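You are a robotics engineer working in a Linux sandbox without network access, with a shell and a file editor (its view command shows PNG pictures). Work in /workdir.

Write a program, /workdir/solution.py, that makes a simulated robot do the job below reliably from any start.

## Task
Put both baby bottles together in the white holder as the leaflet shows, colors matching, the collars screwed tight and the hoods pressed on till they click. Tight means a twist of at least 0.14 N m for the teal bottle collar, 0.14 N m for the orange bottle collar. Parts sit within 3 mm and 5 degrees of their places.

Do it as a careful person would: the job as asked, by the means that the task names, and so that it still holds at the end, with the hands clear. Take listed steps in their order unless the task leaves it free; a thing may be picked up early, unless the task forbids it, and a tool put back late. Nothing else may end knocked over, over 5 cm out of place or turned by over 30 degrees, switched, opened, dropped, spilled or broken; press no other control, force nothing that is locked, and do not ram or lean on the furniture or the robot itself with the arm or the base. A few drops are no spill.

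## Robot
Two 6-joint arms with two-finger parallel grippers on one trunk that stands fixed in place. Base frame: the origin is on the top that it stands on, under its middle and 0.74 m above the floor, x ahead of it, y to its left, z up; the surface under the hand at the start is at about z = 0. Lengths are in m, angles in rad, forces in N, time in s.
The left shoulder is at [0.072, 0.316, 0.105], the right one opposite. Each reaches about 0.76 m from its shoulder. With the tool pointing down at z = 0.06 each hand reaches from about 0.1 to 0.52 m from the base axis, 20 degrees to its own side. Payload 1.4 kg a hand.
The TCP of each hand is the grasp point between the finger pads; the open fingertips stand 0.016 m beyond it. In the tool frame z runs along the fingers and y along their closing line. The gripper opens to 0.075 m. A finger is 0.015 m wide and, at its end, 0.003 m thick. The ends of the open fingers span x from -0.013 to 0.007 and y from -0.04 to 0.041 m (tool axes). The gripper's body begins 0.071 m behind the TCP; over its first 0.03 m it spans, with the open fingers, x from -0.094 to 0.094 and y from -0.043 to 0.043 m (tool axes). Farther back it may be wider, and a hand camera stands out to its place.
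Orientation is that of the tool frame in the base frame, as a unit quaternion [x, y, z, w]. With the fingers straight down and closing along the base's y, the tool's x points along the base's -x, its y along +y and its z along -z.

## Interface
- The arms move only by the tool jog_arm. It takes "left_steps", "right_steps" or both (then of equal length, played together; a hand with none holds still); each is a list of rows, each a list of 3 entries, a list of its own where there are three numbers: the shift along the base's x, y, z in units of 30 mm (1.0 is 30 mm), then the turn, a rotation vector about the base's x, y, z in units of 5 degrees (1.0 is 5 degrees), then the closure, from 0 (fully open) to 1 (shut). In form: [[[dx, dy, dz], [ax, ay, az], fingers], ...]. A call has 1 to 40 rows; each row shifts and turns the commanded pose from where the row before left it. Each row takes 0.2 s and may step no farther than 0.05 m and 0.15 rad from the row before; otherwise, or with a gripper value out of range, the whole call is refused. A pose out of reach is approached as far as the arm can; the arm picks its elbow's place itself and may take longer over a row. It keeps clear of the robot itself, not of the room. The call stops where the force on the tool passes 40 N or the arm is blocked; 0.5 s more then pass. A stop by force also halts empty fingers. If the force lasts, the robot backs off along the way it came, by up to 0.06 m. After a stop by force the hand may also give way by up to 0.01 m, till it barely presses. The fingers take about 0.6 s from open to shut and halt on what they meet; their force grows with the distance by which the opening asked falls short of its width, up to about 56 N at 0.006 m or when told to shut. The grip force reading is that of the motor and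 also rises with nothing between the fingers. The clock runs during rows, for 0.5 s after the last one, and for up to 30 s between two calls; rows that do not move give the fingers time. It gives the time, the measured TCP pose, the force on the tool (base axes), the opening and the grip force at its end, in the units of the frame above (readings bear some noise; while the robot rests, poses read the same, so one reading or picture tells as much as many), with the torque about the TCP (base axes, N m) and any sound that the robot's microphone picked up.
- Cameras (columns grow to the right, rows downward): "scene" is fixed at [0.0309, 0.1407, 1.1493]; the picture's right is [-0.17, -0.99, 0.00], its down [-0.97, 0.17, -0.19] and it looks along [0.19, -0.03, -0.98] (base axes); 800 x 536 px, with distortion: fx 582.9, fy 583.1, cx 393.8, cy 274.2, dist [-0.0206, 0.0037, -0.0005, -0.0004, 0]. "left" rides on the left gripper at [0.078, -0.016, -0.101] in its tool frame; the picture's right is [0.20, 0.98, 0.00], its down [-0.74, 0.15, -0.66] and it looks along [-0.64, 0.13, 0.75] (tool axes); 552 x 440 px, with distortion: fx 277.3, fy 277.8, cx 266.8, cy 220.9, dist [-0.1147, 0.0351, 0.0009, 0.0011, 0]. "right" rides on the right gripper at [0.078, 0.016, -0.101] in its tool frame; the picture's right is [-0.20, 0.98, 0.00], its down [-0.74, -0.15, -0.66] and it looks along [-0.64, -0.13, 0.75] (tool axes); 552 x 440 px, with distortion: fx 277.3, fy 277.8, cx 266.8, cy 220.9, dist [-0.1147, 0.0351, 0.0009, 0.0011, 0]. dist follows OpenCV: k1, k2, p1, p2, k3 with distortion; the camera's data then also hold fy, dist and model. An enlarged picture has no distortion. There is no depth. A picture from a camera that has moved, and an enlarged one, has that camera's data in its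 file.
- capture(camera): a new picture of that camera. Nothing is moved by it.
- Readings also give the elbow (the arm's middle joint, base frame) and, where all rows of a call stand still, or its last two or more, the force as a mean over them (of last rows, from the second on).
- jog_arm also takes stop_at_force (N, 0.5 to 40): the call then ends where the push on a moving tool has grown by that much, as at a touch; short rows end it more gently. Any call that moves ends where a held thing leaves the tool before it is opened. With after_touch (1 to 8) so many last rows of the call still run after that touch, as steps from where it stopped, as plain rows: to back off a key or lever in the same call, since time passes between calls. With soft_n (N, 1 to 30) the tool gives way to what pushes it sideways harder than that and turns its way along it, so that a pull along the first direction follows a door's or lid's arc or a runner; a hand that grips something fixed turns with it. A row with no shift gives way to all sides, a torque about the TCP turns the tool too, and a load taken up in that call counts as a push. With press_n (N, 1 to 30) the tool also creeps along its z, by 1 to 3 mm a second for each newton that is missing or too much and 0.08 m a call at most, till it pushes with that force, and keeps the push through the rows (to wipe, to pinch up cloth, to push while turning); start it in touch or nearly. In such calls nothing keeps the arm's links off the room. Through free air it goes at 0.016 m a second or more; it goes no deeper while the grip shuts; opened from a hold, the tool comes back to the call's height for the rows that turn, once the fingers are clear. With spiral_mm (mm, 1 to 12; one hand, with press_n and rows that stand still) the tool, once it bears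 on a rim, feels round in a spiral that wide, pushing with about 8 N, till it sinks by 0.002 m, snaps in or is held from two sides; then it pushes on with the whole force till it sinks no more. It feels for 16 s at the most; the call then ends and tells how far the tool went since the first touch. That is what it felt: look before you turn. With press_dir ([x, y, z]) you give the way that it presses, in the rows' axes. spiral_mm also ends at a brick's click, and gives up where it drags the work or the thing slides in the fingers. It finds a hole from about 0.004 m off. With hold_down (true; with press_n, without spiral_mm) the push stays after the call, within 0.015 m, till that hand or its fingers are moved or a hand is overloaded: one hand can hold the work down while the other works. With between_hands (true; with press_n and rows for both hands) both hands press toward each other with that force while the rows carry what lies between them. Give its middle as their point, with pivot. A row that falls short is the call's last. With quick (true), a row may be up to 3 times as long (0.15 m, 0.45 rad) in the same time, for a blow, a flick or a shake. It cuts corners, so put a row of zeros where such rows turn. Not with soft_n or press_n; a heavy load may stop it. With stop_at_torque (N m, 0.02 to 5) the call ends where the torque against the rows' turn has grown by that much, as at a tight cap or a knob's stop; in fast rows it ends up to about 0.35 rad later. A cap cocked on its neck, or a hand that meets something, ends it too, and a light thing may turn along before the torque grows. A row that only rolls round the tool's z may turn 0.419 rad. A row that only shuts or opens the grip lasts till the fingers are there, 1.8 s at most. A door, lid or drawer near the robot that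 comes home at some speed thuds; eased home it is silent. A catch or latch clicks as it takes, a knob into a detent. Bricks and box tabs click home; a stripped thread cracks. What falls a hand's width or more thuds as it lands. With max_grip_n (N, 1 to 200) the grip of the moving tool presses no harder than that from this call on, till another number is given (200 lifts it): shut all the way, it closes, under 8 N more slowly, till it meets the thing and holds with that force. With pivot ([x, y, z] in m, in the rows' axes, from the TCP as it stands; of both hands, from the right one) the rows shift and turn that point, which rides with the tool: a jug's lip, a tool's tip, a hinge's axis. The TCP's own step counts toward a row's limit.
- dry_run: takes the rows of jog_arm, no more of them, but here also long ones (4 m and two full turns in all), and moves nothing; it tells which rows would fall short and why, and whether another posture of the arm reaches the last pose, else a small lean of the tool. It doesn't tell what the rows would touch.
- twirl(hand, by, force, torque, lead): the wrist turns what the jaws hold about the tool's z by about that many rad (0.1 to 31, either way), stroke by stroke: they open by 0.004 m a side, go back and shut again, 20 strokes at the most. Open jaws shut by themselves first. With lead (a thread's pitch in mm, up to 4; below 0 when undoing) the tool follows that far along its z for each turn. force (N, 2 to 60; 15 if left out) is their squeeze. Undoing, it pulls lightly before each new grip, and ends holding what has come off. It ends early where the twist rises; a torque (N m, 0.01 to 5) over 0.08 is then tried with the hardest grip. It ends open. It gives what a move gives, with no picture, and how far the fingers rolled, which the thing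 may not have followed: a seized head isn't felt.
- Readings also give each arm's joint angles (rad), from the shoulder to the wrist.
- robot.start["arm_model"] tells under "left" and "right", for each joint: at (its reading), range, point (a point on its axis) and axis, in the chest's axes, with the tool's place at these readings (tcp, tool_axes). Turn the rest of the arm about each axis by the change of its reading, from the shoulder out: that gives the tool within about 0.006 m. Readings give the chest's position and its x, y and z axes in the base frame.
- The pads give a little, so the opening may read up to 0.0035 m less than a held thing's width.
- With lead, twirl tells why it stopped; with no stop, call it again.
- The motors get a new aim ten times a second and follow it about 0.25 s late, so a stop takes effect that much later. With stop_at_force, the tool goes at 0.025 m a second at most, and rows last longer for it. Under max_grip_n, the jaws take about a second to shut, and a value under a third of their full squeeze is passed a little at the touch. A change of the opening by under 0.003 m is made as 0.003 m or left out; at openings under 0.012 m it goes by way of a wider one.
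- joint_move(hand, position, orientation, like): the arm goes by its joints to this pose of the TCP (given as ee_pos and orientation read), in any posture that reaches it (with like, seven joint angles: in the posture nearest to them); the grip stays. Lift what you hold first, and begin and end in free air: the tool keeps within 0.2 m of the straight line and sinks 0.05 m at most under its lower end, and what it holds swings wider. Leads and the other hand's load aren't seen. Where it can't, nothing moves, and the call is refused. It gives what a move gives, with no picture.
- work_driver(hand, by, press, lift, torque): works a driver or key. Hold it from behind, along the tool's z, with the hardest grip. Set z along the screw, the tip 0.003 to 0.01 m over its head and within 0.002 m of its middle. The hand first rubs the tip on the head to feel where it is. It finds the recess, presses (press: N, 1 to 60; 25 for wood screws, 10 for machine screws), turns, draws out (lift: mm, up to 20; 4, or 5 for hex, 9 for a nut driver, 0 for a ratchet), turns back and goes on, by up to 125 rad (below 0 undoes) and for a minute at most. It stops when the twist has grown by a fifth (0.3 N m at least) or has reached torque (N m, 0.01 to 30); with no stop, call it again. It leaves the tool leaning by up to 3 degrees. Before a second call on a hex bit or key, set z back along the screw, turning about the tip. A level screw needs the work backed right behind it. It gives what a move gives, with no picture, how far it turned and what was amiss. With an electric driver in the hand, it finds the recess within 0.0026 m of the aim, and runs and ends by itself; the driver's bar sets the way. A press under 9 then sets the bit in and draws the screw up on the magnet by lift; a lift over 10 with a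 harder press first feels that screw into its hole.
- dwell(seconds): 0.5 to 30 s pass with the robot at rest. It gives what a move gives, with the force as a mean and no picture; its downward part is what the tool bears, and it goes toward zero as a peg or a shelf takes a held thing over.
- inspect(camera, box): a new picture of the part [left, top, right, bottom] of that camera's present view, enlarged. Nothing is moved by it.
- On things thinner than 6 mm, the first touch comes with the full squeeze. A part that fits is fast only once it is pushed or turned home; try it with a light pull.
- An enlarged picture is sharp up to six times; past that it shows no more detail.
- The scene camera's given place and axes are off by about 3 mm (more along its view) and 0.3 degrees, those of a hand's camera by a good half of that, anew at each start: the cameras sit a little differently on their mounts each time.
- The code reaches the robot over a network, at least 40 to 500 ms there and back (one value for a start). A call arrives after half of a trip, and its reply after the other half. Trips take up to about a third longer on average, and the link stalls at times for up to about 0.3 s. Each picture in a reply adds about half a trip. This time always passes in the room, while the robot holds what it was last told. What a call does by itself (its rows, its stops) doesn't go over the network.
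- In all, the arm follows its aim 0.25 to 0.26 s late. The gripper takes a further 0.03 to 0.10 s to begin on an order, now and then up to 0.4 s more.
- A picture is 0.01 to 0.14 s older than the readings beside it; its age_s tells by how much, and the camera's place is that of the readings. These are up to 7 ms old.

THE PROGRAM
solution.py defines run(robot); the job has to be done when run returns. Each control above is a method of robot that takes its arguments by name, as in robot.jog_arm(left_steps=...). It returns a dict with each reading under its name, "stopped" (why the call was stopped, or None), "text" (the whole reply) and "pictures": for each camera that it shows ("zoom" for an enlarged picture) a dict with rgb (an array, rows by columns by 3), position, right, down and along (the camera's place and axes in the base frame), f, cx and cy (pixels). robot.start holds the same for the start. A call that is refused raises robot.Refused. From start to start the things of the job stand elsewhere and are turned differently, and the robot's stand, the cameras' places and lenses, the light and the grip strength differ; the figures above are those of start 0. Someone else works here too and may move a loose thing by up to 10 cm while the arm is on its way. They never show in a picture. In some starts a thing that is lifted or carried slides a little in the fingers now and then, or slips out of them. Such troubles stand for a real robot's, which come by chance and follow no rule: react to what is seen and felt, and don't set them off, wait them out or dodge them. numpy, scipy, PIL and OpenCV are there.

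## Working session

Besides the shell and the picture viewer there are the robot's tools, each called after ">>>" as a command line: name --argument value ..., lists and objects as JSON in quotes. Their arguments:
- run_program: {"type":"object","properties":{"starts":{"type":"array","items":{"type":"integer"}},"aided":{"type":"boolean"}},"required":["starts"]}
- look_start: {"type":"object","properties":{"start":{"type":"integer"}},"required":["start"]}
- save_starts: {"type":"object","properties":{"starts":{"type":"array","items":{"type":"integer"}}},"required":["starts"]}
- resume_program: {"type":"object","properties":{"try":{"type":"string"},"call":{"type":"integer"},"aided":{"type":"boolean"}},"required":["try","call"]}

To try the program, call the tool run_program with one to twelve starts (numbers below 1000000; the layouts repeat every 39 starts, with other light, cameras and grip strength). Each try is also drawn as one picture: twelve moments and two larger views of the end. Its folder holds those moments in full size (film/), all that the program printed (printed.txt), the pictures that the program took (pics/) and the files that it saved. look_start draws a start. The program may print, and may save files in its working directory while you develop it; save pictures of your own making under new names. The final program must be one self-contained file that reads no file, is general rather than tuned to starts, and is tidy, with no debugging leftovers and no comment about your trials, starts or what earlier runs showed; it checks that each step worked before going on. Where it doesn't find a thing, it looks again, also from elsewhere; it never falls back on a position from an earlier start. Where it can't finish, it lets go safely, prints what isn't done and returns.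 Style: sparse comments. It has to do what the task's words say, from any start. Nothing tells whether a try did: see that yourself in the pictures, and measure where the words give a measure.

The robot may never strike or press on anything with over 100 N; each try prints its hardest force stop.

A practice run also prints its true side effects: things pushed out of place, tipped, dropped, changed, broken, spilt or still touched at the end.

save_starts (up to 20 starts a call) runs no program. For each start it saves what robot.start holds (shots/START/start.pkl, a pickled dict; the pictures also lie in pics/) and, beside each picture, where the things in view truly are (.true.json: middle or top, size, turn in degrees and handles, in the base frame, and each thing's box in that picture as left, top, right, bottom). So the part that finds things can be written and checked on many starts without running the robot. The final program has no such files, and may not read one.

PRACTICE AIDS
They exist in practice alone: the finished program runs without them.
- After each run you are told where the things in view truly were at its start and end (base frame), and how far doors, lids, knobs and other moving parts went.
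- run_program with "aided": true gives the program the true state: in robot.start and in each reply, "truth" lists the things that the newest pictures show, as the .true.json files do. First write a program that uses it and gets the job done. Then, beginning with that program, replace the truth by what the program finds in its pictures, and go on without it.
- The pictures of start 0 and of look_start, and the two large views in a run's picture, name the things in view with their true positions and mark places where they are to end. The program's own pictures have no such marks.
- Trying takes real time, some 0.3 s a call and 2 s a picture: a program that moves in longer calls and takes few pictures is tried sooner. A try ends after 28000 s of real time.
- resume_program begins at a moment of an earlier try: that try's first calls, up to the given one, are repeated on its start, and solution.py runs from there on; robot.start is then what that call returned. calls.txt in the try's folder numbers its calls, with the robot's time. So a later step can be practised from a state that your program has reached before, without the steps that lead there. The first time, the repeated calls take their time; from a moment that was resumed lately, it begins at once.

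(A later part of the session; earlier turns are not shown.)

```bash
cd /workdir && cat src/find.py src/rig.py
```

```text
def ramp(x, lo, hi):
    return np.clip((x - lo) / (hi - lo), 0, 1)


def placed(x, y, heading):
    return pose(rot(np.multiply.outer(heading, UP)), np.stack(np.broadcast_arrays(x, y, 0.0), -1))


class Sheet:
    """A flat shape given by its corners."""

    def __init__(self, corners, tint):
        self.corners = C = np.array(corners, float)
        sides = zip(C, np.roll(C, -1, 0))
        self.E = np.vstack([line_edge(a, b, unit((a + b) / 2 - C.mean(0)), tint, int(np.linalg.norm(b - a) / 0.006)) for a, b in sides])

    def edges(self, eye):
        return self.E


LEAFLET = Sheet([[0, -0.21, 0.002], [0, 0.21, 0.002], [0.141, 0.21, 0.265], [0.141, -0.21, 0.265]], WHITE)
STAND = Sheet([[-0.135, -0.034, 0.006], [0.135, -0.034, 0.006], [0.135, 0.034, 0.006], [-0.135, 0.034, 0.006]], GREEN)


class Chart(View):
    """Pictures from one place, joined as if taken straight down, a pixel to a millimetre of the table."""
    FAR, LEFT, SIZE, HUE = 0.95, 0.95, (1900, 1000), 0.0

    def __init__(self, eye):
        super().__init__(dict(rgb=np.zeros((*self.SIZE[::-1], 3), np.uint8), f=eye[2] * 1000, position=eye,
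                              cx=(self.LEFT - eye[1]) * 1000, cy=(self.FAR - eye[0]) * 1000,
                              right=[0, -1, 0], down=[-1, 0, 0], along=[0, 0, -1]))
        self.known = np.zeros((self.h, self.w), bool)

    def shown(self, view, balls):
        """The homography from the view, and which pixels of the chart it shows past the balls."""
        mask = np.zeros((view.h, view.w), np.uint8)
        mask[4:-4, 4:-4] = 1
        C = carry(inv(view.T), balls[:, :3])
        for centre, radius in zip(C, balls[:, 3]):
            if centre[2] > radius:
                cv2.circle(mask, np.round(view.pixel(centre)).astype(int).tolist(), int(view.f * radius / centre[2] * 1.05), 0, -1)
        K = lambda v: np.array([[v.f, 0, v.c[0]], [0, v.f, v.c[1]], [0, 0, 1]])
        H = K(self) @ self.T[:3, :3].T @ view.T[:3, :3] @ np.linalg.inv(K(view))
        ahead = np.add.outer(*(np.arange(n) * g for n, g in zip(self.SIZE[::-1], np.linalg.inv(H)[2, 1::-1]))) > -np.linalg.inv(H)[2, 2]
        return H, (cv2.warpPerspective(mask, H, self.SIZE, flags=cv2.INTER_NEAREST) > 0) & ahead

    def add(self, view, balls):
        H, shown = self.shown(view, balls)
        new = shown & ~self.known
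        self.rgb[new] = cv2.warpPerspective(view.rgb, H, self.SIZE, flags=cv2.INTER_CUBIC)[new]
        self.known |= shown

    def colour(self):
        """Maps of how much each pixel looks like each tint, judged against the table around it."""
        self.sure = cv2.erode(self.known.astype(np.uint8), np.ones((7, 7), np.uint8)).astype(np.float32)
        C = cv2.transform(self.logs(1), np.array([[1, -1, 0], [0, -1, 1], [0, 1, 0]]))
        grain = cv2.GaussianBlur(np.abs(C[..., 2] - cv2.GaussianBlur(C[..., 2], (0, 0), 4)), (0, 0), 3)
        small, sure, middle = C[::4, ::4], self.sure[::4, ::4] > 0, np.s_[108:212, 112:362]
        table = wood = np.median(small[middle][sure[middle]], 0)
        vivid = float(np.clip(-wood[1] / 0.58, 0.85, 2.5))
        for sigma, within in ((15, [0.1, 0.25, 0.6]), (12, [0.05, 0.1, 0.5])):
            bare = (sure & (np.abs(small - table) < np.multiply(within, vivid)).all(2)).astype(np.float32)
            blur = lambda image: cv2.GaussianBlur(image, (0, 0), sigma)
            table = (blur(small * bare[..., None]) + 1e-3 * wood) / (blur(bare) + 1e-3)[..., None]
        C -= cv2.resize(table.astype(np.float32), self.SIZE)
        C /= np.float32([vivid ** 0.5, vivid, 1])
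        red, blue, light = np.moveaxis(C, 2, 0)
        pale, cold, lit = blue - 2 * red - 0.2 * light, ramp(-red, 0.27, 0.37), ramp(light, -1.0, -0.7)
        self.maps = {TEAL: ramp(-red - blue, -0.05, 0.2) * ramp(-red, 0.3, 0.5), ORANGE: ramp(red, 0.06, 0.18) * ramp(-blue, 0.15, 0.35),
                     BLUE: ramp(blue + red, 0.0, 0.12) * ramp(blue, 0.3, 0.5) * ramp(-red, 0.22, 0.34),
                     GREEN: cold * ramp(red, -0.8, -0.6) * ramp(-blue, -0.62, -0.5) * ramp(blue, 0.08, 0.25) * lit,
                     WHITE: ramp(pale, 0.2, 0.45) * (1 - cold) * lit, CREAM: ramp(pale, 0.08, 0.22) * (1 - cold) * lit}
        for image in self.maps.values():
            image *= self.sure
        self.odd = (np.hypot(red, blue) > 0.4).astype(np.float32) * lit * self.sure
        self.busy = ramp(grain, 0.025, 0.05) * ramp(-np.hypot(red, blue), -0.5, -0.35) * self.sure
        top = np.argwhere(cv2.morphologyEx(bare, cv2.MORPH_OPEN, np.ones((9, 9))))
        self.table = np.zeros_like(self.sure, np.uint8)
        if len(top):
            cv2.fillPoly(self.table, [cv2.convexHull(4 * top[:, ::-1].astype(np.int32))], 1)
        for image in (self.odd, self.busy, self.maps[ORANGE]):
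            image *= self.table
        self.near = cv2.dilate(self.table, np.ones((121, 121)))

    def shed(self):
        """Free the colour maps."""
        self.blurs, self.maps, self.odd, self.busy = {}, {}, None, None

    def on_table(self, p):
        return -0.1 < p[0] < 0.8 and sample(self.near, self.project([[[*p[:2], 0]]]))[0, 0] > 0.5

    def bare(self, P):
        """Whether the points (m, n, 3) lie over the table, 0.05 m or more from its edge."""
        return sample(cv2.erode(self.table, np.ones((101, 101))), self.project(P * [1, 1, 0])) > 0.5

    def clutter(self, width):
        """Outlines of the patches that are not table and are that many mm wide at least."""
        odd = cv2.morphologyEx(self.odd, cv2.MORPH_CLOSE, np.ones((width // 6, width // 6))) > 0.5
        odd = cv2.morphologyEx(odd.astype(np.uint8), cv2.MORPH_OPEN, np.ones((width, width)))
        return cv2.findContours(odd, cv2.RETR_EXTERNAL, cv2.CHAIN_APPROX_SIMPLE)[0]

    def plain(self, points):
        """Whether the chart shows an even ground at all the points."""
        uv = self.project(points)[None]
        return sample(self.sure, uv).min() > 0.5 and np.ptp(sample(self.logs(1), uv)[..., 1]) < 0.2

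    def hidden(self, P):
        return sample(self.sure, self.project(P)[None])[0] < 0.5

    def outline(self, shape, T):
        T = inv(self.T) @ T
        E = shape.edges(inv(T)[:3, 3])
        E = E[E[:, 9] != SHADE]
        uv, n, C = image_edges(self, E, T)
        weight = np.linalg.norm(self.pixel(C + 0.001 * E[:, 3:6] @ T[:3, :3].T) - uv, axis=1)
        return uv, n, E[:, 9].astype(int), weight, self.T[2, 3] - C[:, 2].mean()

    def hull(self, points):
        return cv2.convexHull(np.clip(self.project(points), -5000, 5000).astype(np.int32))

    def cover(self, hull, grow):
        for image in (self.sure, self.odd, self.busy, *self.maps.values()):
            cv2.fillPoly(image, [hull], 0)
            cv2.polylines(image, [hull], True, 0, 2 * grow)

    def seeds(self, tint, size):
        """Pixels amid patches of the tint that are about that many mm wide."""
        image = np.maximum(self.maps[tint], 0.6 * self.busy) if tint == CREAM else self.maps[tint]
        small = cv2.resize(image, None, fx=0.25, fy=0.25, interpolation=cv2.INTER_AREA)
        small = cv2.GaussianBlur(small, (0, 0), size / 12) - cv2.GaussianBlur(small, (0, 0), size / 5)
        peaks = (small == cv2.dilate(small, np.ones((int(size / 8) * 2 + 1,) * 2))) & (small > 0.05)
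        uv = np.argwhere(peaks)[:, ::-1] * 4 + 1.5
        return uv[np.argsort(-small[peaks])]

    def slide(self, shape, T, reach, step):
        """How well its tints fill the shape's outline at best, and where, when it is slid over the table from T."""
        uv, n, tints, weight, height = self.outline(shape, T)
        shifts = np.stack(np.meshgrid(*[np.arange(-reach, reach + 1, step)] * 2), -1).reshape(-1, 1, 2)
        score = np.zeros(len(shifts))
        for tint in np.unique(tints):
            pick = np.flatnonzero(tints == tint)[::2]
            inner, outer = (sample(self.maps[tint], uv[pick] + shifts + n[pick] * d * step) for d in (-1.0, 0.8))
            edge = self.edginess(uv[pick] + shifts, n[pick], tint, 2.0) * sample(self.sure, uv[pick] + shifts)
            score += (inner * (1 - outer) + edge) @ weight[pick] / weight.sum()
        best = np.argmax(score)
        return score[best], shifted(T, np.r_[-shifts[best, 0, ::-1], 0] * (self.T[2, 3] - height) / self.f)

    def support(self, shape, T):
        """Share of the visible outline that the picture bears out, that outline's length and its share of the whole."""
        uv, n, tints, weight, _ = self.outline(shape, T)
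        seen = weight * sample(self.sure, uv[None])[0]
        edge = np.clip(responses(self, uv, n, tints, 1.3, 2).max(1), 0, None) ** 2
        inner = uv - np.multiply.outer([3, 6], n)
        fill = np.choose(tints, [sample(self.maps[tint], inner).max(0) for tint in range(SHADE)])
        return seen @ ((0.5 + 0.5 * fill) * edge / (edge + 0.07 ** 2)) / (seen.sum() + 1e-9), seen.sum(), seen.sum() / weight.sum()

    def match(self, shape, tint, rest, size, reach, step, turns, rng, most=8):
        """Sightings (share borne out, length and share of the outline seen, pose) of a shape that rests on the table in the given way."""
        round = isinstance(shape, Lathe)
        middle = carry(rest, shape.edges(9 * UP)[:, :3]).mean(0)
        spots = [p for p in self.at_height(self.seeds(tint, size), middle[2]) if self.on_table(p)]
        found, out = [], []
        for spot in spots[:most]:
            starts = placed(*spot[:2], turns[:1] if round and abs(rest[2, 2]) > 0.99 else turns) @ shifted(rest, -middle * [1, 1, 0])
            found.append(max((self.slide(shape, T, reach, step) for T in starts), key=lambda s: s[0]))
        for score, T in sorted(found, key=lambda s: -s[0])[:4]:
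            if score > 0.15:
                T = self.slide(shape, T, reach // 2, step)[1]
                cov = loose(T, step, 1.0, np.degrees(turns[1] - turns[0]) / 2, 0.3, round)
                T = self.T @ Fit(self, shape, inv(self.T) @ T, cov, self.hidden, rng).T
                share, length, seen = self.support(shape, T)
                if seen > 0.4:
                    out.append((share, length, seen, T))
        return sorted(out, key=lambda s: -s[1] * (s[0] - 0.3))


class Trouble(Exception):
    """A step did not work out."""


def blend(A, B, t):
    t = np.asarray(t, float)[:, None]
    return pose(rot(t * rotvec(B[:3, :3] @ A[:3, :3].T)) @ A[:3, :3], A[:3, 3] + t * (B[:3, 3] - A[:3, 3]))


def steps(poses):
    return np.diff(poses[:, :3, 3], axis=0), rotvec(poses[1:, :3, :3] @ np.swapaxes(poses[:-1, :3, :3], 1, 2))


class Rig:
    """The robot with what is known of the room: moves in true coordinates, and looks."""

    def __init__(self, robot):
        self.robot, self.now, self.rng = robot, robot.start, np.random.default_rng(0)
        self.arms = {side: Arm(side) for side in ('left', 'right')}
        self.lens = {name: View(robot.start['pictures'][name]) for name in ('left', 'right', 'scene')}
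        mounts = {side: inv(self.reading(arm)) @ self.lens[side].T for side, arm in self.arms.items()}
        self.cal = Calibration(self.arms, dict(mounts, scene=self.lens['scene'].T))
        self.stacks = [Stack('orange', ORANGE, 'short', Holder.HOLE, 90), Stack('teal', TEAL, 'tall', -Holder.HOLE, 140)]
        self.parts = [part for stack in self.stacks for part in stack.parts]
        self.others, self.heard, self.holder_found, self.moving = [], '', False, True

    def call(self, control, **arguments):
        reply = getattr(self.robot, control)(**arguments)
        self.now, self.heard = {**self.now, **reply}, self.heard + str(reply.get('heard', ''))
        for side, arm in self.arms.items():
            arm.opening = self.now[side + '_opening']
        return reply

    def reading(self, arm):
        return pose(Rot.from_quat(self.now[arm.side + '_orientation']).as_matrix(), self.now[arm.side + '_ee_pos'])

    def joints(self, arm, T=None):
        T = self.reading(arm) if T is None else T
        return arm.kin.ik(T[:3, :3], T[:3, 3])[0]

    def tool(self, arm):
        return arm.true(self.joints(arm))

    def partner(self, arm):
        return self.arms['left' if arm.side == 'right' else 'right']

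    def where(self, part):
        return part.T if part.hand is None else self.tool(part.hand) @ part.T

    def held(self, arm):
        return next((part for part in self.parts if part.hand is arm), None)

    def missing(self):
        return [part for part in self.parts if part.T is None]

    def loose_parts(self):
        return [part for part in self.parts if part.T is not None and part.hand is None and not part.seated]

    def arm_for(self, spot):
        return self.arms['left' if spot[1] > 0 else 'right']

    def holder_block(self):
        return Block(lifted(self.cal.holder(), 0.016), [0.102, 0.05, 0.016])

    def blocks(self, skip=()):
        out = self.others + [self.holder_block()] * self.holder_found
        return out + [b for p in self.parts if p.T is not None and p.hand is None and p not in skip for b in p.blocks()]

    def load(self, arm):
        if part := self.held(arm):
            return np.c_[carry(part.T, part.balls()[:, :3]), part.balls()[:, 3]]

    def room(self, arm, floor=0.0):
        """Clearance of the arm's postures; parts that have not been found may stand anywhere."""
        other, floor = self.partner(arm), max([floor] + [part.shape.height for part in self.missing()])
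        blocks, load, balls = self.blocks(), self.load(arm), other.balls(self.joints(other), load=self.load(other))
        return lambda Q: clearance(arm, Q, blocks, balls, None, load, floor=floor)

    def jog(self, arm, shifts, turns, **options):
        rows = [[(s / 0.03).tolist(), (np.degrees(t) / 5).tolist(), arm.closure] for s, t in zip(shifts, turns)]
        for i in range(0, len(rows), 40):
            self.moving = True
            if stopped := self.call('jog_arm', **{arm.side + '_steps': rows[i:i + 40]}, **options)['stopped']:
                if 'left the tool' in stopped and self.held(arm):
                    self.dropped(self.held(arm))
                return stopped

    def dropped(self, part):
        part.lose(self.where(part))
        raise Trouble(f'the {part.name} slipped out')

    def follow(self, arm, Q, speed=1.0, **options):
        """Run through finely spaced joint readings, easing in and out; gives the reason of a stop."""
        shifts, turns = steps(arm.kin.fk(Q))
        size = np.maximum(np.linalg.norm(shifts, axis=1) / 0.04, np.linalg.norm(turns, axis=1) / 0.12) / speed
        along = np.r_[0, np.cumsum(size + 1e-9)]
        n = int(along[-1]) + 1 + 2 * (along[-1] > 1)
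        pace = np.r_[0, np.cumsum(np.minimum(np.minimum(np.arange(n), np.arange(n)[::-1]) + 1, 3))]
        Q = np.stack([np.interp(pace / pace[-1] * along[-1], along, q) for q in Q.T], 1)
        shifts, turns = steps(arm.kin.fk(Q))
        if max(np.linalg.norm(shifts, axis=1).max() / 0.049, np.linalg.norm(turns, axis=1).max() / 0.148) > 1:
            return self.follow(arm, Q, speed * 0.85, **options)
        return self.jog(arm, shifts, turns, **options)

    def glide(self, arm, poses, speed=0.4, **options):
        """Take the tool from where it is through true poses."""
        Q, margin = arm.solve(poses)
        if margin.min() < -0.15 or np.abs(np.diff(Q, axis=0)).max(initial=0) > 0.6:
            raise Trouble('the way is out of reach')
        return self.follow(arm, np.vstack([self.joints(arm), Q[1:]]), speed, **options)

    def line(self, arm, T, speed=0.4, **options):
        return self.glide(arm, blend(self.tool(arm), T, np.linspace(0, 1, 16)), speed, **options)

    def settle(self, arm, T, within=0.0006):
        for _ in range(3):
            far, turned = gap(self.tool(arm), T)
            if far < within and turned < 0.01:
                return
            self.line(arm, T)

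    def lower(self, arm, T):
        """Go down to T by short moves; false, with the push taken back, where something holds the tool up."""
        start = self.tool(arm)
        aims = blend(start, T, np.linspace(0, 1, int(gap(start, T)[0] / 0.008) + 2))
        lag = 0.0
        for aim in aims[1:]:
            self.line(arm, lifted(aim, lag), 0.2)
            lag = self.tool(arm)[2, 3] - aim[2, 3]
            if lag > 0.005:
                self.line(arm, lifted(self.tool(arm), lag))
                return False
        return True

    def withdraw(self, arm, need):
        """Go straight up if the hand or its load has less room than that."""
        Q, free = arm.solve(lifted(self.tool(arm), np.arange(0, 0.17, 0.01)))
        Q = Q[:max(np.argmin(np.r_[free, -1] > -0.05), 1)]
        clear = self.room(arm)(Q)
        if clear[0] < min(need, clear.max()):
            self.follow(arm, Q[:np.argmax(np.minimum(clear, need + 0.006)) + 1], 0.4)

    def travel(self, arm, goal, margin=0.025, speed=1.0, floor=0.0):
        need = -0.003
        for _ in range(3):
            if np.abs(self.joints(arm) - goal).max() < 0.01:
                return
            self.withdraw(arm, need)
            path = find_route(arm, self.joints(arm), goal, self.room(arm, floor), self.rng, margin)
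            if path is None:
                need, margin = 0.015, 0.7 * margin
                continue
            Q = np.vstack([between(a, b, 0.01) for a, b in zip(path, path[1:])])
            if stopped := self.follow(arm, Q, speed):
                raise Trouble(f'stopped on the way ({stopped})')
            if np.linalg.norm((self.joints(arm) - goal) * LEVER) < 0.015:
                return
        raise Trouble('the arm does not get there')

    def fingers(self, arm, opening, force=200):
        arm.closure = float(np.clip(1 - opening / 0.075, 0, 1))
        self.jog(arm, np.zeros((1, 3)), np.zeros((1, 3)), max_grip_n=force)
        for _ in range(5 if force < 12 else 0):
            before = arm.opening
            self.call('dwell', seconds=0.7)
            if before - arm.opening < 0.0004:
                break

    def frame(self, camera, points, margin):
        """The part of the camera's picture that shows the points."""
        arm, lens = self.arms.get(camera), self.lens[camera]
        C = carry(inv(self.cal.camera(camera, arm and self.joints(arm))), points)
        C = C[C[:, 2] > 0.03]
        if len(C):
            uv, pad = lens.distort(lens.pixel(C)), margin * lens.f / C[:, 2:]
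            lo, hi = np.maximum((uv - pad).min(0), 0), np.minimum((uv + pad).max(0), [lens.w, lens.h])
            return [*map(int, lo), *map(int, hi)] if (hi - lo).min() > 20 else None

    def picture(self, camera, box=None):
        """A picture, or its enlarged part, with the camera's calibrated pose."""
        if self.moving:
            self.call('dwell', seconds=0.6)
            self.moving = False
        arm = self.arms.get(camera)
        if box:
            view = View(self.call('inspect', camera=camera, box=box)['pictures']['zoom'])
        else:
            view = View(self.call('capture', camera=camera)['pictures'][camera])
        view.name, view.q = camera, arm and self.joints(arm, view.T @ inv(self.cal.mounts[camera]))
        view.T = self.cal.camera(camera, view.q)
        return view

    def hidden(self, camera, eye, target=None, q=None):
        """A test for points that the arms or other things hide from the eye."""
        centres, radii = [], []
        for side, arm in self.arms.items():
            C, r = arm.balls(q if side == camera and q is not None else self.joints(arm))
            keep = slice(-len(STALK) if side == camera else None)
            centres, radii = centres + [C[keep] - eye], radii + [r[keep]]
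        C, r = np.vstack(centres), np.concatenate(radii)
        solids = [(p.shape, inv(self.where(p))) for p in self.parts if p.T is not None and not (target and p in target.members)]
        if self.holder_found and target is not None:
            solids.append((Holder(), inv(self.cal.holder())))

        def test(P):
            d = P - eye
            t = np.clip(d @ C.T / np.sum(d * d, 1)[:, None], 0, 1)
            out = (np.linalg.norm(t[..., None] * d[:, None] - C, axis=-1) < r).any(1)
            for shape, back in solids:
                out |= shape.hides(carry(back, eye), carry(back, P), 0.985, 0.0005)
            return out
        return test

    def fit(self, view, shape, T, cov, target=None):
        return Fit(view, shape, T, cov, self.hidden(view.name, view.T[:3, 3], target), self.rng)

    def see_holder(self, view):
        """Refine the calibration; false if the holder is not there, None if too little of its place is in view."""
        fit = self.fit(view, Holder(), *self.cal.prior(view.name, view.q))
        good = fit.quality > 0.6 + max(0.3 - fit.seen, 0) and fit.seen > 0.1 and self.cal.update(view.name, view.q, fit.T, fit.info)
        view.T = self.cal.camera(view.name, view.q)
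        return bool(good) if good or fit.seen > 0.3 else None

    def see(self, view, body, wide, least=0.45):
        """Refine the pose of a part or stack, which may have moved within the wide covariance; tells as see_holder does."""
        if body.hand is None:
            frame, doubt, (depth, lean) = np.eye(4), 2 * self.cal.doubt(view.name, view.q), (0.001, 0.7)
        else:
            frame, doubt, (depth, lean) = body.hand.true(view.q), spread(0.5, 0.5, 0.5, 0.15, 0.15, 0.15), body.vague
        T = inv(view.T) @ frame @ body.T
        near, wide = body.cov + seen_from(T, doubt), body.cov + wide + seen_from(T, doubt)
        fit = self.fit(view, body.looks(), T, near, body)
        if fit.quality < 0.9:
            other = self.fit(view, body.looks(), T, wide, body)
            if other.quality > max(fit.quality + 0.05, 0.35 + 0.015 * other.surprise) and other.seen > 0.7 * fit.seen:
                fit = other
        if fit.quality < least or fit.seen < 0.2:
            return False if fit.seen > 0.3 else None
        ray, noise = unit(inv(T)[:3, 3] - body.level * UP), spread(0.4, 0.4, 0.4, lean, lean, lean)
        noise[:3, :3] += np.outer(ray, ray) * depth ** 2
        stayed, moved = (fit.tempered(prior, seen_from(standing(-body.level * UP), noise)) for prior in (near, wide))
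        _, T, body.cov = moved if moved[0] > stayed[0] + 1.5 else stayed
        body.T = T = inv(frame) @ view.T @ T
        if body.hand is None:
            body.rest(T)
            body.cov = seen_from(inv(T) @ body.T, body.cov)
        return True

    def close_up(self, camera, bodies, margin=0.012):
        return self.picture(camera, self.frame(camera, np.vstack([carry(self.where(b), b.outline()) for b in bodies]), margin))

    def look_at_holder(self, camera, margin=0.012):
        return self.see_holder(self.picture(camera, self.frame(camera, self.holder_corners(), margin)))

    def holder_corners(self):
        return carry(self.cal.holder(), [[x, y, Holder.TOP] for x in (-0.1, 0.1) for y in (-0.05, 0.05)])

    def glances(self, arm, middle, near, far):
        """Random postures from which the hand's camera looks down on a point: how far off its centre, joints, camera's place."""
        Q = self.rng.uniform([-1.8, -1.2, 0.6, -0.3, 0.5, -1.95], [1.8, 1.5, 2.6, 1.45, 2.64, 1.95], (20000, 6))
        Q[:, 0] += arm.kin.s * np.arctan2(*(middle - arm.kin.base)[1::-1])
        tools = arm.true(Q)
        eyes = tools @ self.cal.mounts[arm.side]
        rays = middle - eyes[:, :3, 3]
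        (u, v, w), length = np.einsum('nij,ni->jn', eyes[:, :3, :3], unit(rays)), np.linalg.norm(rays, axis=1)
        good = (abs(u) < 0.65 * w) & (abs(v + 0.1 * w) < 0.45 * w) & (length > near) & (length < far) & (rays[:, 2] < -0.5 * length)
        return np.c_[np.hypot(u, 1.5 * (v + 0.27)), Q, eyes[:, :3, 3]][good & (arm.freedom(Q) > 0.08) & (tools[:, 2, 2] < -0.2)]

    def viewpoints(self, arm, points, near, far, target=None, floor=0.0):
        """Free postures from which the hand's camera sees the points, and the camera's places."""
        found = np.vstack([self.glances(arm, points.mean(0), near, far) for _ in range(5)])
        _, Q, eyes = np.split(found[np.argsort(found[:, 0])][:800], [1, 7], 1)
        clear = np.flatnonzero(self.room(arm, floor)(Q) > 0.025)[:80] if len(Q) else []
        clear = [i for i in clear if self.hidden(arm.side, eyes[i], target, Q[i])(points).mean() < 0.3]
        return Q[clear], eyes[clear]

    def calibrate(self, arm, views=6):
        """Look at the holder from well spread postures, above all parts, to learn the arm's true geometry."""
        points, floor = carry(self.cal.holder(), Holder().edges(UP)[::6, :3]), max(p.shape.height for p in self.parts)
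        Q, used, good = self.viewpoints(arm, points, 0.22, 0.45, floor=floor)[0], [], 0
        while len(Q) > len(used) and good < views and len(used) < good + 4:
            novelty = np.min([np.linalg.norm((Q - q) * [1, 1, 1, 1, 1, 0.5], axis=1) for q in used or [self.joints(arm)]], 0)
            used.append(Q[np.argmax(novelty if used else -novelty)])
            self.travel(arm, used[-1], 0.03, floor=floor)
            good += self.look_at_holder(arm.side, 0.012 if good else 0.045)
        return good >= 3
```

```bash
cd /workdir && cat src/scout.py src/plan.py; cat dev/log.py
```

```text
HOME = np.array([-0.7, -0.5, 1.5, 1.2, 1.57, 0])


def overlap(a, b):
    a, b = a.astype(np.float32), b.astype(np.float32)
    return cv2.intersectConvexConvex(a, b)[0] > 0.4 * min(cv2.contourArea(a), cv2.contourArea(b))


class Sighting:
    """A pose that a chart suggests for a part; odd attitudes, long moves and places found empty count against it."""

    def __init__(self, chart, part, share, length, seen, T, usual):
        clear, middle = part.kind == 'bottle', carry(T, part.level * UP)
        refuted = sum(np.linalg.norm(middle - p) < 0.015 and T[:3, 2] @ z > 0.9 for p, z in part.refuted)
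        odd = (not usual) + (part.last is not None and np.linalg.norm((middle - part.last)[:2]) > 0.16)
        self.name, self.T, self.hull = part.name, T, chart.hull(carry(T, part.outline()))
        self.worth = length * (share - (0.33 if clear else 0.5)) * 0.5 ** odd * 0.25 ** refuted
        self.sure = share > (0.53 if clear else 0.74) + 0.08 * odd + 0.3 * max(0.85 - seen, 0) and not refuted


class Scout(Rig):
    """Finds the holder, the parts and what stands in the way."""
    # Tint, width of its patch, reach and step of the search in mm, and headings tried.
    FURNITURE = {'leaflet': (LEAFLET, WHITE, 250, 140, 7, range(-30, 31, 5)), 'holder': (Holder(), WHITE, 110, 50, 4, range(0, 360, 8)),
                 'stand': (STAND, GREEN, 100, 90, 4, range(0, 180, 4))}

    def __init__(self, robot):
        super().__init__(robot)
        self.places, self.shares, self.pegs, self.clutter, self.guesses = {}, {}, [], [], []
        self.risen, self.calibrated, self.table = False, False, None

    def park(self, arm, swing=HOME[0]):
        self.travel(arm, np.r_[swing, HOME[1:]])

    def rise(self):
        """Lift both hands from the shoulder, clear of whatever stands on the table."""
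        self.risen = True
        for arm in self.arms.values():
            q = self.joints(arm)
            high = q - [0, 0.45, 0, 0, 0, 0]
            if stopped := self.follow(arm, np.vstack([between(q, high, 0.01), between(high, HOME, 0.01)])):
                raise Trouble(f'stopped on the way ({stopped})')

    def chart(self, camera, boxes, chart=None):
        balls = [np.c_[self.arms[side].balls(self.joints(self.arms[side]))][:-len(STALK) if side == camera else None]
                 + [0, 0, 0, 0.003 if side == camera else 0.015] for side in self.arms]
        mast = np.c_[np.linspace([0, 0, 0.05], [-0.2, 0, 0.55], 20), np.full(20, 0.04)]
        for box in boxes:
            view = self.picture(camera, box)
            chart = chart or Chart(view.T[:3, 3])
            chart.add(view, np.vstack(balls + [mast]))
        return chart

    def read_furniture(self, chart):
        for name, (shape, tint, size, reach, step, turns) in self.FURNITURE.items():
            if self.shares.get(name, 0) < 0.78:
                for share, _, _, T in chart.match(shape, tint, np.eye(4), size, reach, step, np.radians(turns), self.rng, 3)[:1]:
                    if share > self.shares.get(name, 0.55):
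                        self.shares[name], self.places[name] = share, placed(*T[:2, 3], np.arctan2(T[1, 0], T[0, 0]))
                        if name == 'holder':
                            self.move_holder(self.places[name])
                        if name == 'stand':
                            self.pegs = [carry(T, [[0.045 * end, 0, 0], [0.1 * end, 0, 0]]) for end in (-1, 1)]
            if name == 'leaflet' and name in self.places:
                chart.cover(chart.hull(carry(self.places[name], np.vstack([LEAFLET.corners, [[0.193, y, 0] for y in (-0.21, 0.21)]]))), 3)
        around = np.mgrid[-8:9:4, -8:9:4, 25:46:20].reshape(3, -1).T / 1000
        self.pegs = [pair for pair in self.pegs if not any(chart.plain(p + around) for p in pair)]
        if self.holder_found:
            chart.cover(chart.hull(np.vstack([self.holder_corners(), self.holder_corners() * [1, 1, 0]])), 2)

    def move_holder(self, T):
        change = T @ inv(self.cal.holder())
        self.cal.loosen(6, T)
        self.holder_found = True
        for stack in self.stacks:
            if stack.members:
                stack.rest(change @ stack.T)

    def vacant(self, part, T):
        """Whether the part could be at T without reaching into the robot, the holder or another part."""
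        blocks = FIXTURES + [b for p in self.parts if p.T is not None and p.hand is None for b in p.blocks()]
        return all(b.distance(carry(T, part.balls()[:, :3])).min() > -0.002 for b in blocks + [self.holder_block()])

    def sightings(self, chart):
        """The sightings of the missing parts that explain most without one covering another, and the rest."""
        wanted, seen = [part.name for part in self.missing()], []
        for part in {part.name: part for part in self.missing()}.values():
            size, reach = {'vent': (25, 54), 'bottle': (56, 45)}.get(part.kind, (2000 * part.shape.radius, 18))
            for k, rest in enumerate(part.attitudes()):
                for found in chart.match(part.shape, part.tint, rest, size, reach, 3, np.radians(range(0, 360, 15)), self.rng):
                    seen += [Sighting(chart, part, *found, k == 0)] * self.vacant(part, found[-1])
        seen, best = [s for s in seen if s.worth > 0], []
        for _ in range(60):
            chosen = []
            for s in sorted(seen, key=lambda s: -s.worth * self.rng.uniform(0.3, 1)):
                if sum(c.name == s.name for c in chosen) < wanted.count(s.name) and not any(overlap(s.hull, c.hull) for c in chosen):
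                    chosen.append(s)
            best = max(best, chosen, key=lambda some: sum(s.worth for s in some))
        return best, [s for s in seen if not any(overlap(s.hull, c.hull) for c in best)]

    def adopt(self, sighting):
        for part in [part for part in self.missing() if part.name == sighting.name][:1]:
            if self.vacant(part, sighting.T):
                part.rest(sighting.T)
                part.cov = loose(part.T, 4, 1, 4, 0.5)

    def read(self, chart, overhead=False):
        """Take from a chart what is still missing."""
        chart.colour()
        self.read_furniture(chart)
        large = chart.clutter(90)
        solids = [carry(part.T, part.outline()) for part in self.parts if part.T is not None] + [b.corners() for b in FIXTURES[2:]]
        for outline in large + tuple(map(chart.hull, solids)):
            chart.cover(outline, 3)
        if self.calibrated:
            chosen, rest = self.sightings(chart)
            for sighting in chosen:
                chart.cover(sighting.hull, 10)
                self.adopt(sighting) if sighting.sure else rest.append(sighting)
            self.guesses += rest
        if overhead:
            self.clutter = []
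            if 'stand' in self.places:
                chart.cover(chart.hull(carry(self.places['stand'], np.vstack([STAND.corners, STAND.corners + 0.04 * UP]))), 8)
            for outline in large + chart.clutter(14):
                (x, y), size, angle = cv2.minAreaRect(1000 * chart.at_height(outline[:, 0], 0)[:, :2].astype(np.float32))
                half = np.r_[np.array(size) / 2000, min(min(size) / 700, 0.2)]
                self.clutter.append(Block(placed(x / 1000, y / 1000, np.radians(angle)), half))
        chart.shed()
        self.furnish()

    def furnish(self):
        """List the obstacles, less those guessed at where a part or the robot turned out to be."""
        solid = [carry(p.T, p.balls()[:, :3]) for p in self.parts if p.T is not None and p.hand is None]
        solid = np.vstack(solid + [b.T[:3, 3] + [0, y, 0] for b in FIXTURES for y in (-0.08, 0, 0.08)])
        guessed = self.clutter + [post(*p[:2], 0.012, 0.047) for pair in self.pegs for p in pair]
        self.others = [b for b in guessed if b.distance(solid).min() > 0]
        if 'stand' in self.places:
            self.others.append(Block(self.places['stand'], [0.135, 0.034, 0.006]))
        if 'leaflet' in self.places:
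            self.others += [Block(self.places['leaflet'] @ pose(rot([0, 0.492, 0]), [0.0705, 0, 0.1325]), [0.004, 0.213, 0.152]),
                            Block(self.places['leaflet'] @ standing([0.14, 0, 0.06]), [0.055, 0.21, 0.06])]

    def overview(self):
        """Chart the table from the scene camera, swinging the arms aside for as long as something is missing."""
        lens, chart = self.lens['scene'], None
        tiles = [[int(v) for v in np.array([x, y, x + 0.53, y + 0.53]) * ([lens.w, lens.h] * 2)] for x in (0, 0.47) for y in (0, 0.47)]
        for swing in (HOME[0], -2.0, 0.5):
            for arm in self.arms.values():
                self.park(arm, swing)
            chart = self.chart('scene', tiles, chart)
            if swing != HOME[0] or not self.calibrated:
                self.read(chart, True)
                if not (self.calibrated and self.missing()) and min(self.shares.get(name, 0) for name in self.FURNITURE) > 0.7:
                    break
        for arm in self.arms.values():
            self.park(arm)
        self.table = chart

    def peer(self, spot):
        """Chart the table round a spot with a hand's camera, from as steeply above as it gets."""
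        points = spot + np.mgrid[-1:2, -1:2, 0:1].reshape(3, -1).T * 0.06
        arm = self.arm_for(spot)
        Q, eyes = self.viewpoints(arm, points, 0.3, 0.55)
        if len(Q):
            self.park(self.partner(arm))
            self.travel(arm, Q[np.argmax(unit(eyes - spot)[:, 2] + self.rng.uniform(0, 0.15, len(Q)))])
            self.read(self.chart(arm.side, [self.frame(arm.side, points, 0.13)]))

    def comb(self, done):
        """Peer at doubtful sightings first, then where missing parts last were, then where the scene camera saw least."""
        spots = np.mgrid[0.08:0.6:0.22, -0.77:0.8:0.22, 0:1].reshape(3, -1).T
        around = self.table.project(spots[:, None] + np.mgrid[-5:6, -5:6, 0:1].reshape(3, -1).T * 0.022)
        unseen = 1 - sample(self.table.known.astype(np.float32), around).mean(1)
        spots = [spots[i] for i in np.argsort(np.abs(spots[:, 1]) - unseen) if self.table.on_table(spots[i])]
        visited = []
        while not done():
            wanted = [part.name for part in self.missing()]
            hints = [s.T[:3, 3] for s in sorted(self.guesses, key=lambda s: -s.worth) if s.name in wanted][:4]
            hints += [part.last for part in self.missing() if part.last is not None]
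            fresh = [p * [1, 1, 0] for p in hints + spots if all(np.linalg.norm((p - q)[:2]) > 0.04 for q in visited)]
            if not fresh:
                return
            visited.append(fresh[0])
            self.peer(fresh[0])

    def find_holder(self):
        self.overview()
        self.comb(lambda: 'holder' in self.shares)
        if 'holder' not in self.shares or not self.look_at_holder('scene', 0.03) and self.shares['holder'] < 0.7:
            self.shares.pop('holder', None)
            raise Trouble('the holder is not to be seen')

    def survey(self):
        """Find the holder, calibrate the arms on it, and find all parts whose place is not known."""
        self.guesses = []
        if not self.risen:
            self.rise()
        for arm in self.arms.values():
            self.park(arm)
        self.cal.loosen(2)
        if not self.holder_found or not self.look_at_holder('scene', 0.03) and not any(stack.members for stack in self.stacks):
            self.shares.pop('holder', None)
            self.find_holder()
        if not self.calibrated:
            for arm in self.arms.values():
                learnt = self.calibrate(arm)
                self.park(arm)
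                if not learnt:
                    raise Trouble(f'the {arm.side} camera does not find the holder')
            self.calibrated, self.shares = True, {'holder': 1.0}
        self.check_table()
        if self.missing():
            self.overview()
            self.comb(lambda: not self.missing())
            for sighting in sorted(self.guesses, key=lambda s: -s.worth):
                self.adopt(sighting)
            self.furnish()

    def check_table(self):
        """Forget the loose parts that the scene camera shows to be gone; true if there are none."""
        parts = self.loose_parts()
        view = self.close_up('scene', parts, 0.03) if parts else None
        fits = [self.fit(view, p.shape, inv(view.T) @ p.T, loose(p.T, 4, 2, 3, 0.5), p) for p in parts]
        gone = [p for p, fit in zip(parts, fits) if fit.quality < 0.3 and fit.seen > 0.8]
        for part in gone:
            part.lose(self.where(part))
        return not gone


HEADINGS = np.radians(np.arange(0, 360, 10))
SPINS = placed(0, 0, HEADINGS)


class Seat:
    """Where a part is to go, how high above that it is lined up, and what it goes onto."""

    def __init__(self, T, rise, under=()):
        self.T, self.rise, self.under = T, rise, list(under)


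class Plan:
    """A hold on a part, an arm, the tool's lean from the part's axis and, if the part has to be set down on the way, where."""

    def __init__(self, score, hold=None, arm=None, lean=0.0, relay=None):
        self.score, self.hold, self.arm, self.lean, self.relay = score, hold, arm, lean, relay


class Planner(Scout):
    """Chooses grips. Scores below zero mean no way, those of one and more a comfortable way."""

    def ease(self, arm, T, rise, blocks, opening):
        """Scores of tool poses T (..., 4, 4) that are reached from straight above."""
        Q, free = arm.solve(np.stack([lifted(T.reshape(-1, 4, 4), z) for z in np.linspace(0, rise, 4)], 1))
        free = np.where(np.abs(np.diff(Q, axis=1)).max((1, 2)) < 1.0, free.min(1), -1)
        score = np.full(len(free), -1.0)
        if (ok := (free > 0.04) & (T[..., 2, 2].ravel() < 0.1)).any():
            clear = clearance(arm, Q[ok].reshape(-1, 6), blocks, None, opening, None, 3).reshape(-1, 4).min(1)
            score[ok] = np.where(clear > 0.001, np.minimum(clear / 0.012, 1) * np.minimum(free[ok] / 0.25, 1) ** 0.5
                                 + 0.1 * np.minimum(free[ok], 0.6) + 2 * np.minimum(clear, 0.03), -1)
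        return score.reshape(T.shape[:-2])

    def ways_to_take(self, arm, part, lean, T=None):
        """Scores and tool poses for gripping the part where it is or, more coarsely, at poses T of one attitude."""
        coarse = T is not None
        T = T if coarse else part.T
        first = T.reshape(-1, 4, 4)[0]
        rolls = np.array([0]) if coarse else np.arange(-5, 6) * 0.15
        upright = abs(first[2, 2]) > 0.8
        tools = T[..., None, :, :] @ part.grasp(HEADINGS[::4 if coarse else 1] if upright else np.pi * (lean < 0) + rolls, lean)
        score = self.ease(arm, tools, part.headroom(first), self.blocks([part]), part.span)
        for bad in part.failed:
            score[np.abs((tools - bad) * [1, 1, 1, 12]).max((-1, -2)) < 0.3] *= 0.1
        return score * (1 if upright else 1 - 0.6 * np.abs(rolls)), tools

    def ways_to_put(self, arm, part, seat, grip):
        """Scores and part poses for seating the part with the tool at grip in its frame."""
        poses = seat.T @ SPINS
        rise = max(seat.rise, part.headroom(seat.T))
        return self.ease(arm, poses @ grip, rise, self.blocks([part, *seat.under]), part.span), poses

    def sight(self, part, lean):
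        """How well the hand's camera sees a part held at that lean meet its place."""
        if part.kind == 'bottle':
            return np.interp(lean, [0.4, 0.55 if part.level > 0.1 else 0.9, 1.0], [1, 0.9, 0.3])
        return 1 - 0.1 * abs(lean - 0.6)

    def grips(self, part, hold, score, leans):
        part.use(hold)
        found = [Plan(score(arm, lean), hold, arm, lean) for arm in self.arms.values() for lean in np.radians(leans)]
        return sorted((g for g in found if g.score > 0), key=lambda g: -g.score)

    def plan(self, part, seat):
        take = lambda arm, lean: self.ways_to_take(arm, part, lean)[0].max()
        put = lambda arm, lean: self.ways_to_put(arm, part, seat, part.grasp(0.0, lean))[0].max() * self.sight(part, lean)
        leans = np.arange(-60, 91, 10) if part.T[2, 2] > 0.8 else np.arange(-140, 141, 10)
        takes, puts = self.grips(part, part.holds[0], take, leans), self.grips(part, part.holds[0], put, np.arange(0, 91, 10))
        plans = [Plan(0)] + [Plan(min(a.score, b.score) + 0.1 * (a.score + b.score), a.hold, a.arm, a.lean)
                             for a in takes for b in puts if (a.arm, a.lean) == (b.arm, b.lean)]
        for hold in part.holds:
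            if max(p.score for p in plans) < self.merit(part, hold) - 0.05 and puts:
                plans += self.relays(part, self.grips(part, hold, take, leans), puts)
        part.use(part.holds[0])
        return max(plans, key=lambda p: p.score)

    def free_spots(self, part, R):
        """Poses on the table, well clear of all else, for the part turned about the vertical from R."""
        spots = self.rng.uniform([0.12, -0.5, 0], [0.45, 0.5, 2 * np.pi], (600, 3))
        T = placed(*spots.T) @ part.on_table(R)
        P = part.balls()[:, :3] @ np.swapaxes(T[:, :3, :3], 1, 2) + T[:, None, :3, 3]
        clear = np.min([b.distance(P).min(1) for b in self.blocks([part]) + FIXTURES], 0)
        return T[(clear > 0.03) & self.table.bare(P).all(1)][:120]

    def merit(self, part, hold):
        return 0.75 if hold is part.holds[0] else 0.55 if len(hold) == 3 else 0.45

    def relays(self, part, takes, puts):
        """Plans that set the part down where a better grip can be had."""
        plans = []

        def there(g):
            part.use(g.hold)
            return np.minimum(g.score, self.ways_to_take(g.arm, part, g.lean, T)[0].max(1))

        for R in [R for R in part.rests() if R[2, 2] > 0.8 or part.T[2, 2] < 0.8]:
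            T, upright = self.free_spots(part, R), R[2, 2] > 0.8
            if len(T) == 0 or not takes:
                continue
            second = np.max([there(g) for g in puts if (0.3 < g.lean < 0.75 if upright else g.lean > 0.8)] or [-np.ones(len(T))], 0)
            far = np.linalg.norm(T[:, :3, 3] - self.cal.holder()[:3, 3], axis=1)
            for g in takes[:10]:
                score = np.minimum(there(g), second) * self.merit(part, g.hold) * (0.9 - 0.1 * far)
                plans.append(Plan(score.max(), g.hold, g.arm, g.lean, T[np.argmax(score)]))
        return plans

    def circling(self, arm, part, T, lean, skip):
        """Joint readings of grips all round the part at T, and which of them are free."""
        Q, free = arm.solve(T @ part.grasp(np.radians(np.arange(0, 360, 5)), lean))
        free = free > 0.06
        if free.any():
            free[free] = clearance(arm, Q[free], self.blocks(skip), None, 0.075) > 0.005
        return Q, free

    def sweep(self, stack, collar, T):
        """Arm, lean and falling headings of the best stroke round the collar."""
        options = []
        for arm in self.arms.values():
            for lean in np.radians([0, 5, 10, 15, 20, 30, 40]):
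                Q, free = self.circling(arm, collar, T, lean, stack.members)
                linked = np.tile(free & np.roll(free, -1) & (np.abs(np.roll(Q, -1, 0) - Q).max(1) < 0.25), 2)
                length, first = max((np.argmin(linked[i:i + len(Q)]), i) for i in range(len(Q)))
                spare = max(length - 32, 0) // 2
                headings = np.radians(5 * (first + np.arange(length - spare, spare - 1, -1)))
                options.append((min(length, 26) * (1 - abs(lean - 0.2)), arm, lean, headings))
        score, *best = max(options, key=lambda o: o[0])
        if score < 2:
            raise Trouble(f'no room to turn the {collar.name}')
        return best

    def stiffest(self, stack, hood):
        """Arm, lean and heading of the grip that loads the soft wrist least when it pushes the hood down."""
        options = []
        for arm in self.arms.values():
            for lean in np.radians(np.arange(0, 45, 5)):
                Q, free = self.circling(arm, hood, hood.T, lean, stack.members)
                strain = np.linalg.norm(arm.levers(Q)[:, 3:], axis=1) + 0.1 * np.maximum(0.2 - arm.freedom(Q), 0)
                strain += self.rng.uniform(0, 0.02 * len(hood.failed) + 1e-9, len(Q))
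                options += [(strain[i], arm, lean, np.radians(5 * i)) for i in np.flatnonzero(free)]
        if not options:
            raise Trouble(f'no room to press the {hood.name}')
        return min(options, key=lambda o: o[0])[1:]


import sys, io, os, pickle, time, traceback, base64, zlib
np.set_printoptions(suppress=True, linewidth=200)
TR = open('trace.txt', 'w'); os.makedirs('v', exist_ok=True)
G = dict(calls=0, depth=0, view=0, truth={}, job=None, im=None)
TN = {'tall bottle': 'tall baby bottle', 'short bottle': 'short baby bottle', 'tall vent': 'long vent tube', 'short vent': 'short vent tube', 'teat': 'wide teat'}
def tname(name): return TN.get(name) or name.replace(' ', ' bottle ')
def say(*a):
    print('%4d %4.0f %s' % (G['calls'], G['job'].now['t'] if G['job'] else 0, ' ' * G['depth']) + ' '.join(map(str, a)), file=TR, flush=True)
def mm(v): return '(%s)' % ','.join('%.0f' % (1000 * x) for x in v)
def mm1(v): return '(%s)' % ','.join('%.1f' % (1000 * x) for x in v)
def short(a):
    if isinstance(a, Part): return a.name
    if isinstance(a, Stack): return a.colour + '-stack'
    if isinstance(a, Plan): return short((a.score, a.arm, a.lean, a.relay)) + ' w%s' % (a.hold and a.hold[2])
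    if isinstance(a, Arm): return a.side[0].upper()
    if isinstance(a, (float, np.floating)): return '%.2f' % a
    if isinstance(a, (bool, np.bool_, int, str)) or a is None: return str(a)
    if isinstance(a, np.ndarray) and a.shape == (4, 4): return mm(a[:3, 3])
    if isinstance(a, np.ndarray) and a.shape == (3,): return mm(a)
    if isinstance(a, np.ndarray) and a.ndim == 1: return '[%d]' % len(a)
    if isinstance(a, (tuple, list)) and len(a) < 6: return ' '.join(map(short, a))
    return '_'
def off(job, body):
    part = body if isinstance(body, Part) else next(iter(body.members), None)
    if part is None or part.T is None: return '-'
    T = job.where(part); mid = carry(T, [0, 0, part.shape.height / 2]); tilt = np.degrees(np.arccos(T[2, 2].clip(-1, 1)))
    s = '%s t%.0f' % (mm(mid), tilt)
    c = G['truth'].get(tname(part.name))
    if c:
        o = min(c, key=lambda o: np.linalg.norm(o['centre'] - mid)); s += ' err%s T%d' % (mm(mid - o['centre']), o['tilt'])
    if part.hand is not None:
        s += ' in%s %.0f' % (mm1(carry(part.T, part.level * UP)), np.degrees(np.arctan2(part.T[0, 2], -part.T[2, 2])))
    return s
def flush_view():
    if G['im'] is not None:
        im = G['im']; k = min(1, 640 / max(im.shape[:2]))
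        cv2.imwrite('v/%03d.jpg' % G['view'], cv2.resize(im, None, fx=k, fy=k, interpolation=cv2.INTER_AREA)[..., ::-1]); G['im'] = None
def around(cls, name):
    def deco(f):
        old = getattr(cls, name); setattr(cls, name, lambda self, *a, **k: f(old, self, *a, **k))
    return deco
@around(Rig, 'call')
def _(old, self, control, **k):
    G['job'] = self; r = old(self, control, **k); G['calls'] += 1
    if r.get('pictures') and r.get('truth'):
        for n in {o['name'] for o in r['truth']}: G['truth'][n] = [o for o in r['truth'] if o['name'] == n]
    if r.get('stopped') or r.get('heard'): say('!!', r.get('stopped'), r.get('heard'))
    return r
@around(Rig, 'picture')
def _(old, self, *a, **k):
    flush_view(); v = old(self, *a, **k); G['view'] += 1; G['im'] = v.rgb.copy(); v.number = G['view']; return v
@around(Rig, 'fit')
def _(old, self, view, shape, T, cov, target=None):
    f = old(self, view, shape, T, cov, target); G['fits'] = G.get('fits', '') + ' q%.2f/%.2f' % (f.quality, f.seen)
    if G['im'] is not None and G['im'].shape == view.rgb.shape:
        E = f.visible(f.T)[0]
        if len(E):
            for q in image_edges(view, E, f.T)[0]: cv2.circle(G['im'], tuple(np.clip(np.round(q), -99, 9999).astype(int).tolist()), 1, (255, 0, 255) if f.quality > 0.4 else (255, 0, 0), -1)
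    return f
@around(Rig, 'see')
def _(old, self, view, body, *a, **k):
    G['fits'] = ''; r = old(self, view, body, *a, **k); say('see', short(body), 'v%d' % view.number, view.name[0], r, G['fits'], off(self, body)); return r
@around(Rig, 'see_holder')
def _(old, self, view):
    G['fits'] = ''; r = old(self, view); h = self.cal.holder()[:3, 3]; o = G['truth'].get('bottle holder')
    say('holder v%d' % view.number, view.name[0], r, G['fits'], 's%.0f' % getattr(self.cal, 'surprise', 0), mm(h[:2]), 'err' + mm(h[:2] - o[0]['centre'][:2]) if o else ''); return r
@around(Rig, 'fingers')
def _(old, self, arm, opening, *a, **k):
    old(self, arm, opening, *a, **k)
    if opening == 0 and a[0] < 25: say('shut %.1f' % (1000 * arm.opening))
@around(Rig, 'lower')
def _(old, self, arm, T):
    r = old(self, arm, T); say('lower', r, mm1(self.tool(arm)[:3, 3] - T[:3, 3]), np.round(self.now[arm.side + '_force'])); return r
@around(Scout, 'read')
def _(old, self, chart, *a, **k):
    before, n, t = self.missing(), len(self.guesses), time.process_time(); rgb = chart.rgb.copy()
    G['charts'] = G.get('charts', 0) + 1
    cv2.imwrite('v/chart%d.jpg' % G['charts'], rgb[..., ::-1], [cv2.IMWRITE_JPEG_QUALITY, 97]); np.savez_compressed('v/chart%d' % G['charts'], eye=chart.T[:3, 3], known=np.packbits(chart.known))
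    old(self, chart, *a, **k)
    say('read chart%d %.0fs' % (G['charts'], time.process_time() - t), ' '.join('%s%.2f' % (k[0], v) for k, v in self.shares.items()), 'others', len(self.others), 'missing:', [p.name for p in self.missing()], 'guess:', [s.name + mm(s.T[:2, 3]) for s in self.guesses[n:]])
    for p in before:
        if p.T is not None: say(' +', p.name, off(self, p))
class Saver(pickle.Pickler):
    def persistent_id(self, o):
        if isinstance(o, type) and globals().get(o.__name__) is o: return o.__name__
        if o is G['job'].robot: return 'robot'
        if isinstance(o, np.ndarray) and o.size > 200000 and not any(o is getattr(G['job'].table, k, None) for k in ('table', 'near', 'known')): return 'none'
def save_state(job):
    b = io.BytesIO(); now = job.now; job.now = {k: v for k, v in now.items() if k != 'pictures'}
    job.lens = {k: v for k, v in job.lens.items()}; Saver(b).dump(job); job.now = now; open('v/state%d.bin' % G['calls'], 'wb').write(zlib.compress(b.getvalue(), 1))
def load_state(robot, data, calls):
    class Loader(pickle.Unpickler):
        def persistent_load(self, i): return robot if i == 'robot' else None if i == 'none' else globals()[i]
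    job = Loader(io.BytesIO(zlib.decompress(base64.b64decode(data)))).load(); job.now = {**job.now, **robot.start}; G['calls'] = calls; return job
def traced(name, keep=False):
    cls = next(c for c in Job.__mro__ if name in c.__dict__)
    @around(cls, name)
    def _(old, self, *a, **k):
        G['job'] = self
        if keep: save_state(self)
        if name != 'advance': say(name, *map(short, a)); G['depth'] += 1
        try:
            r = old(self, *a, **k)
            if r is not None and name != 'advance' and short(r) != '_': say('->', short(r))
            return r
        finally: G['depth'] -= name != 'advance'
for _n in 'overview peer calibrate plan take set_down set_aside place sits sweep screw stiffest press'.split(): traced(_n)
@around(Job, 'stroke')
def _(old, self, arm, part, poses, push):
    r = old(self, arm, part, poses, push); say('stroke', push, '%.2f' % r); return r
@around(Job, 'sunk')
def _(old, self, *a):
    r = old(self, *a); say('sunk', r and '%.1f' % (1000 * r)); return r
for _n in ('advance', 'survey'): traced(_n, True)
_print = print
def print(*a, **k):
    _print(*a, **k)
    if 'file' not in k and str(a[0]).strip(): say('>>>', *a)
    if 'file' not in k and sys.exc_info()[1] and not isinstance(sys.exc_info()[1], Trouble): say('>>>', traceback.format_exc()[-700:])
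_run = run
def run(robot):
    try:
        if 'STATE' in globals(): load_state(robot, *STATE).work()
        else: _run(robot)
    except Exception: print(traceback.format_exc()[-900:])
    finally: flush_view(); say('end', __import__('resource').getrusage(0).ru_maxrss // 1024, 'MB'); _print(' ' * 3000)
```

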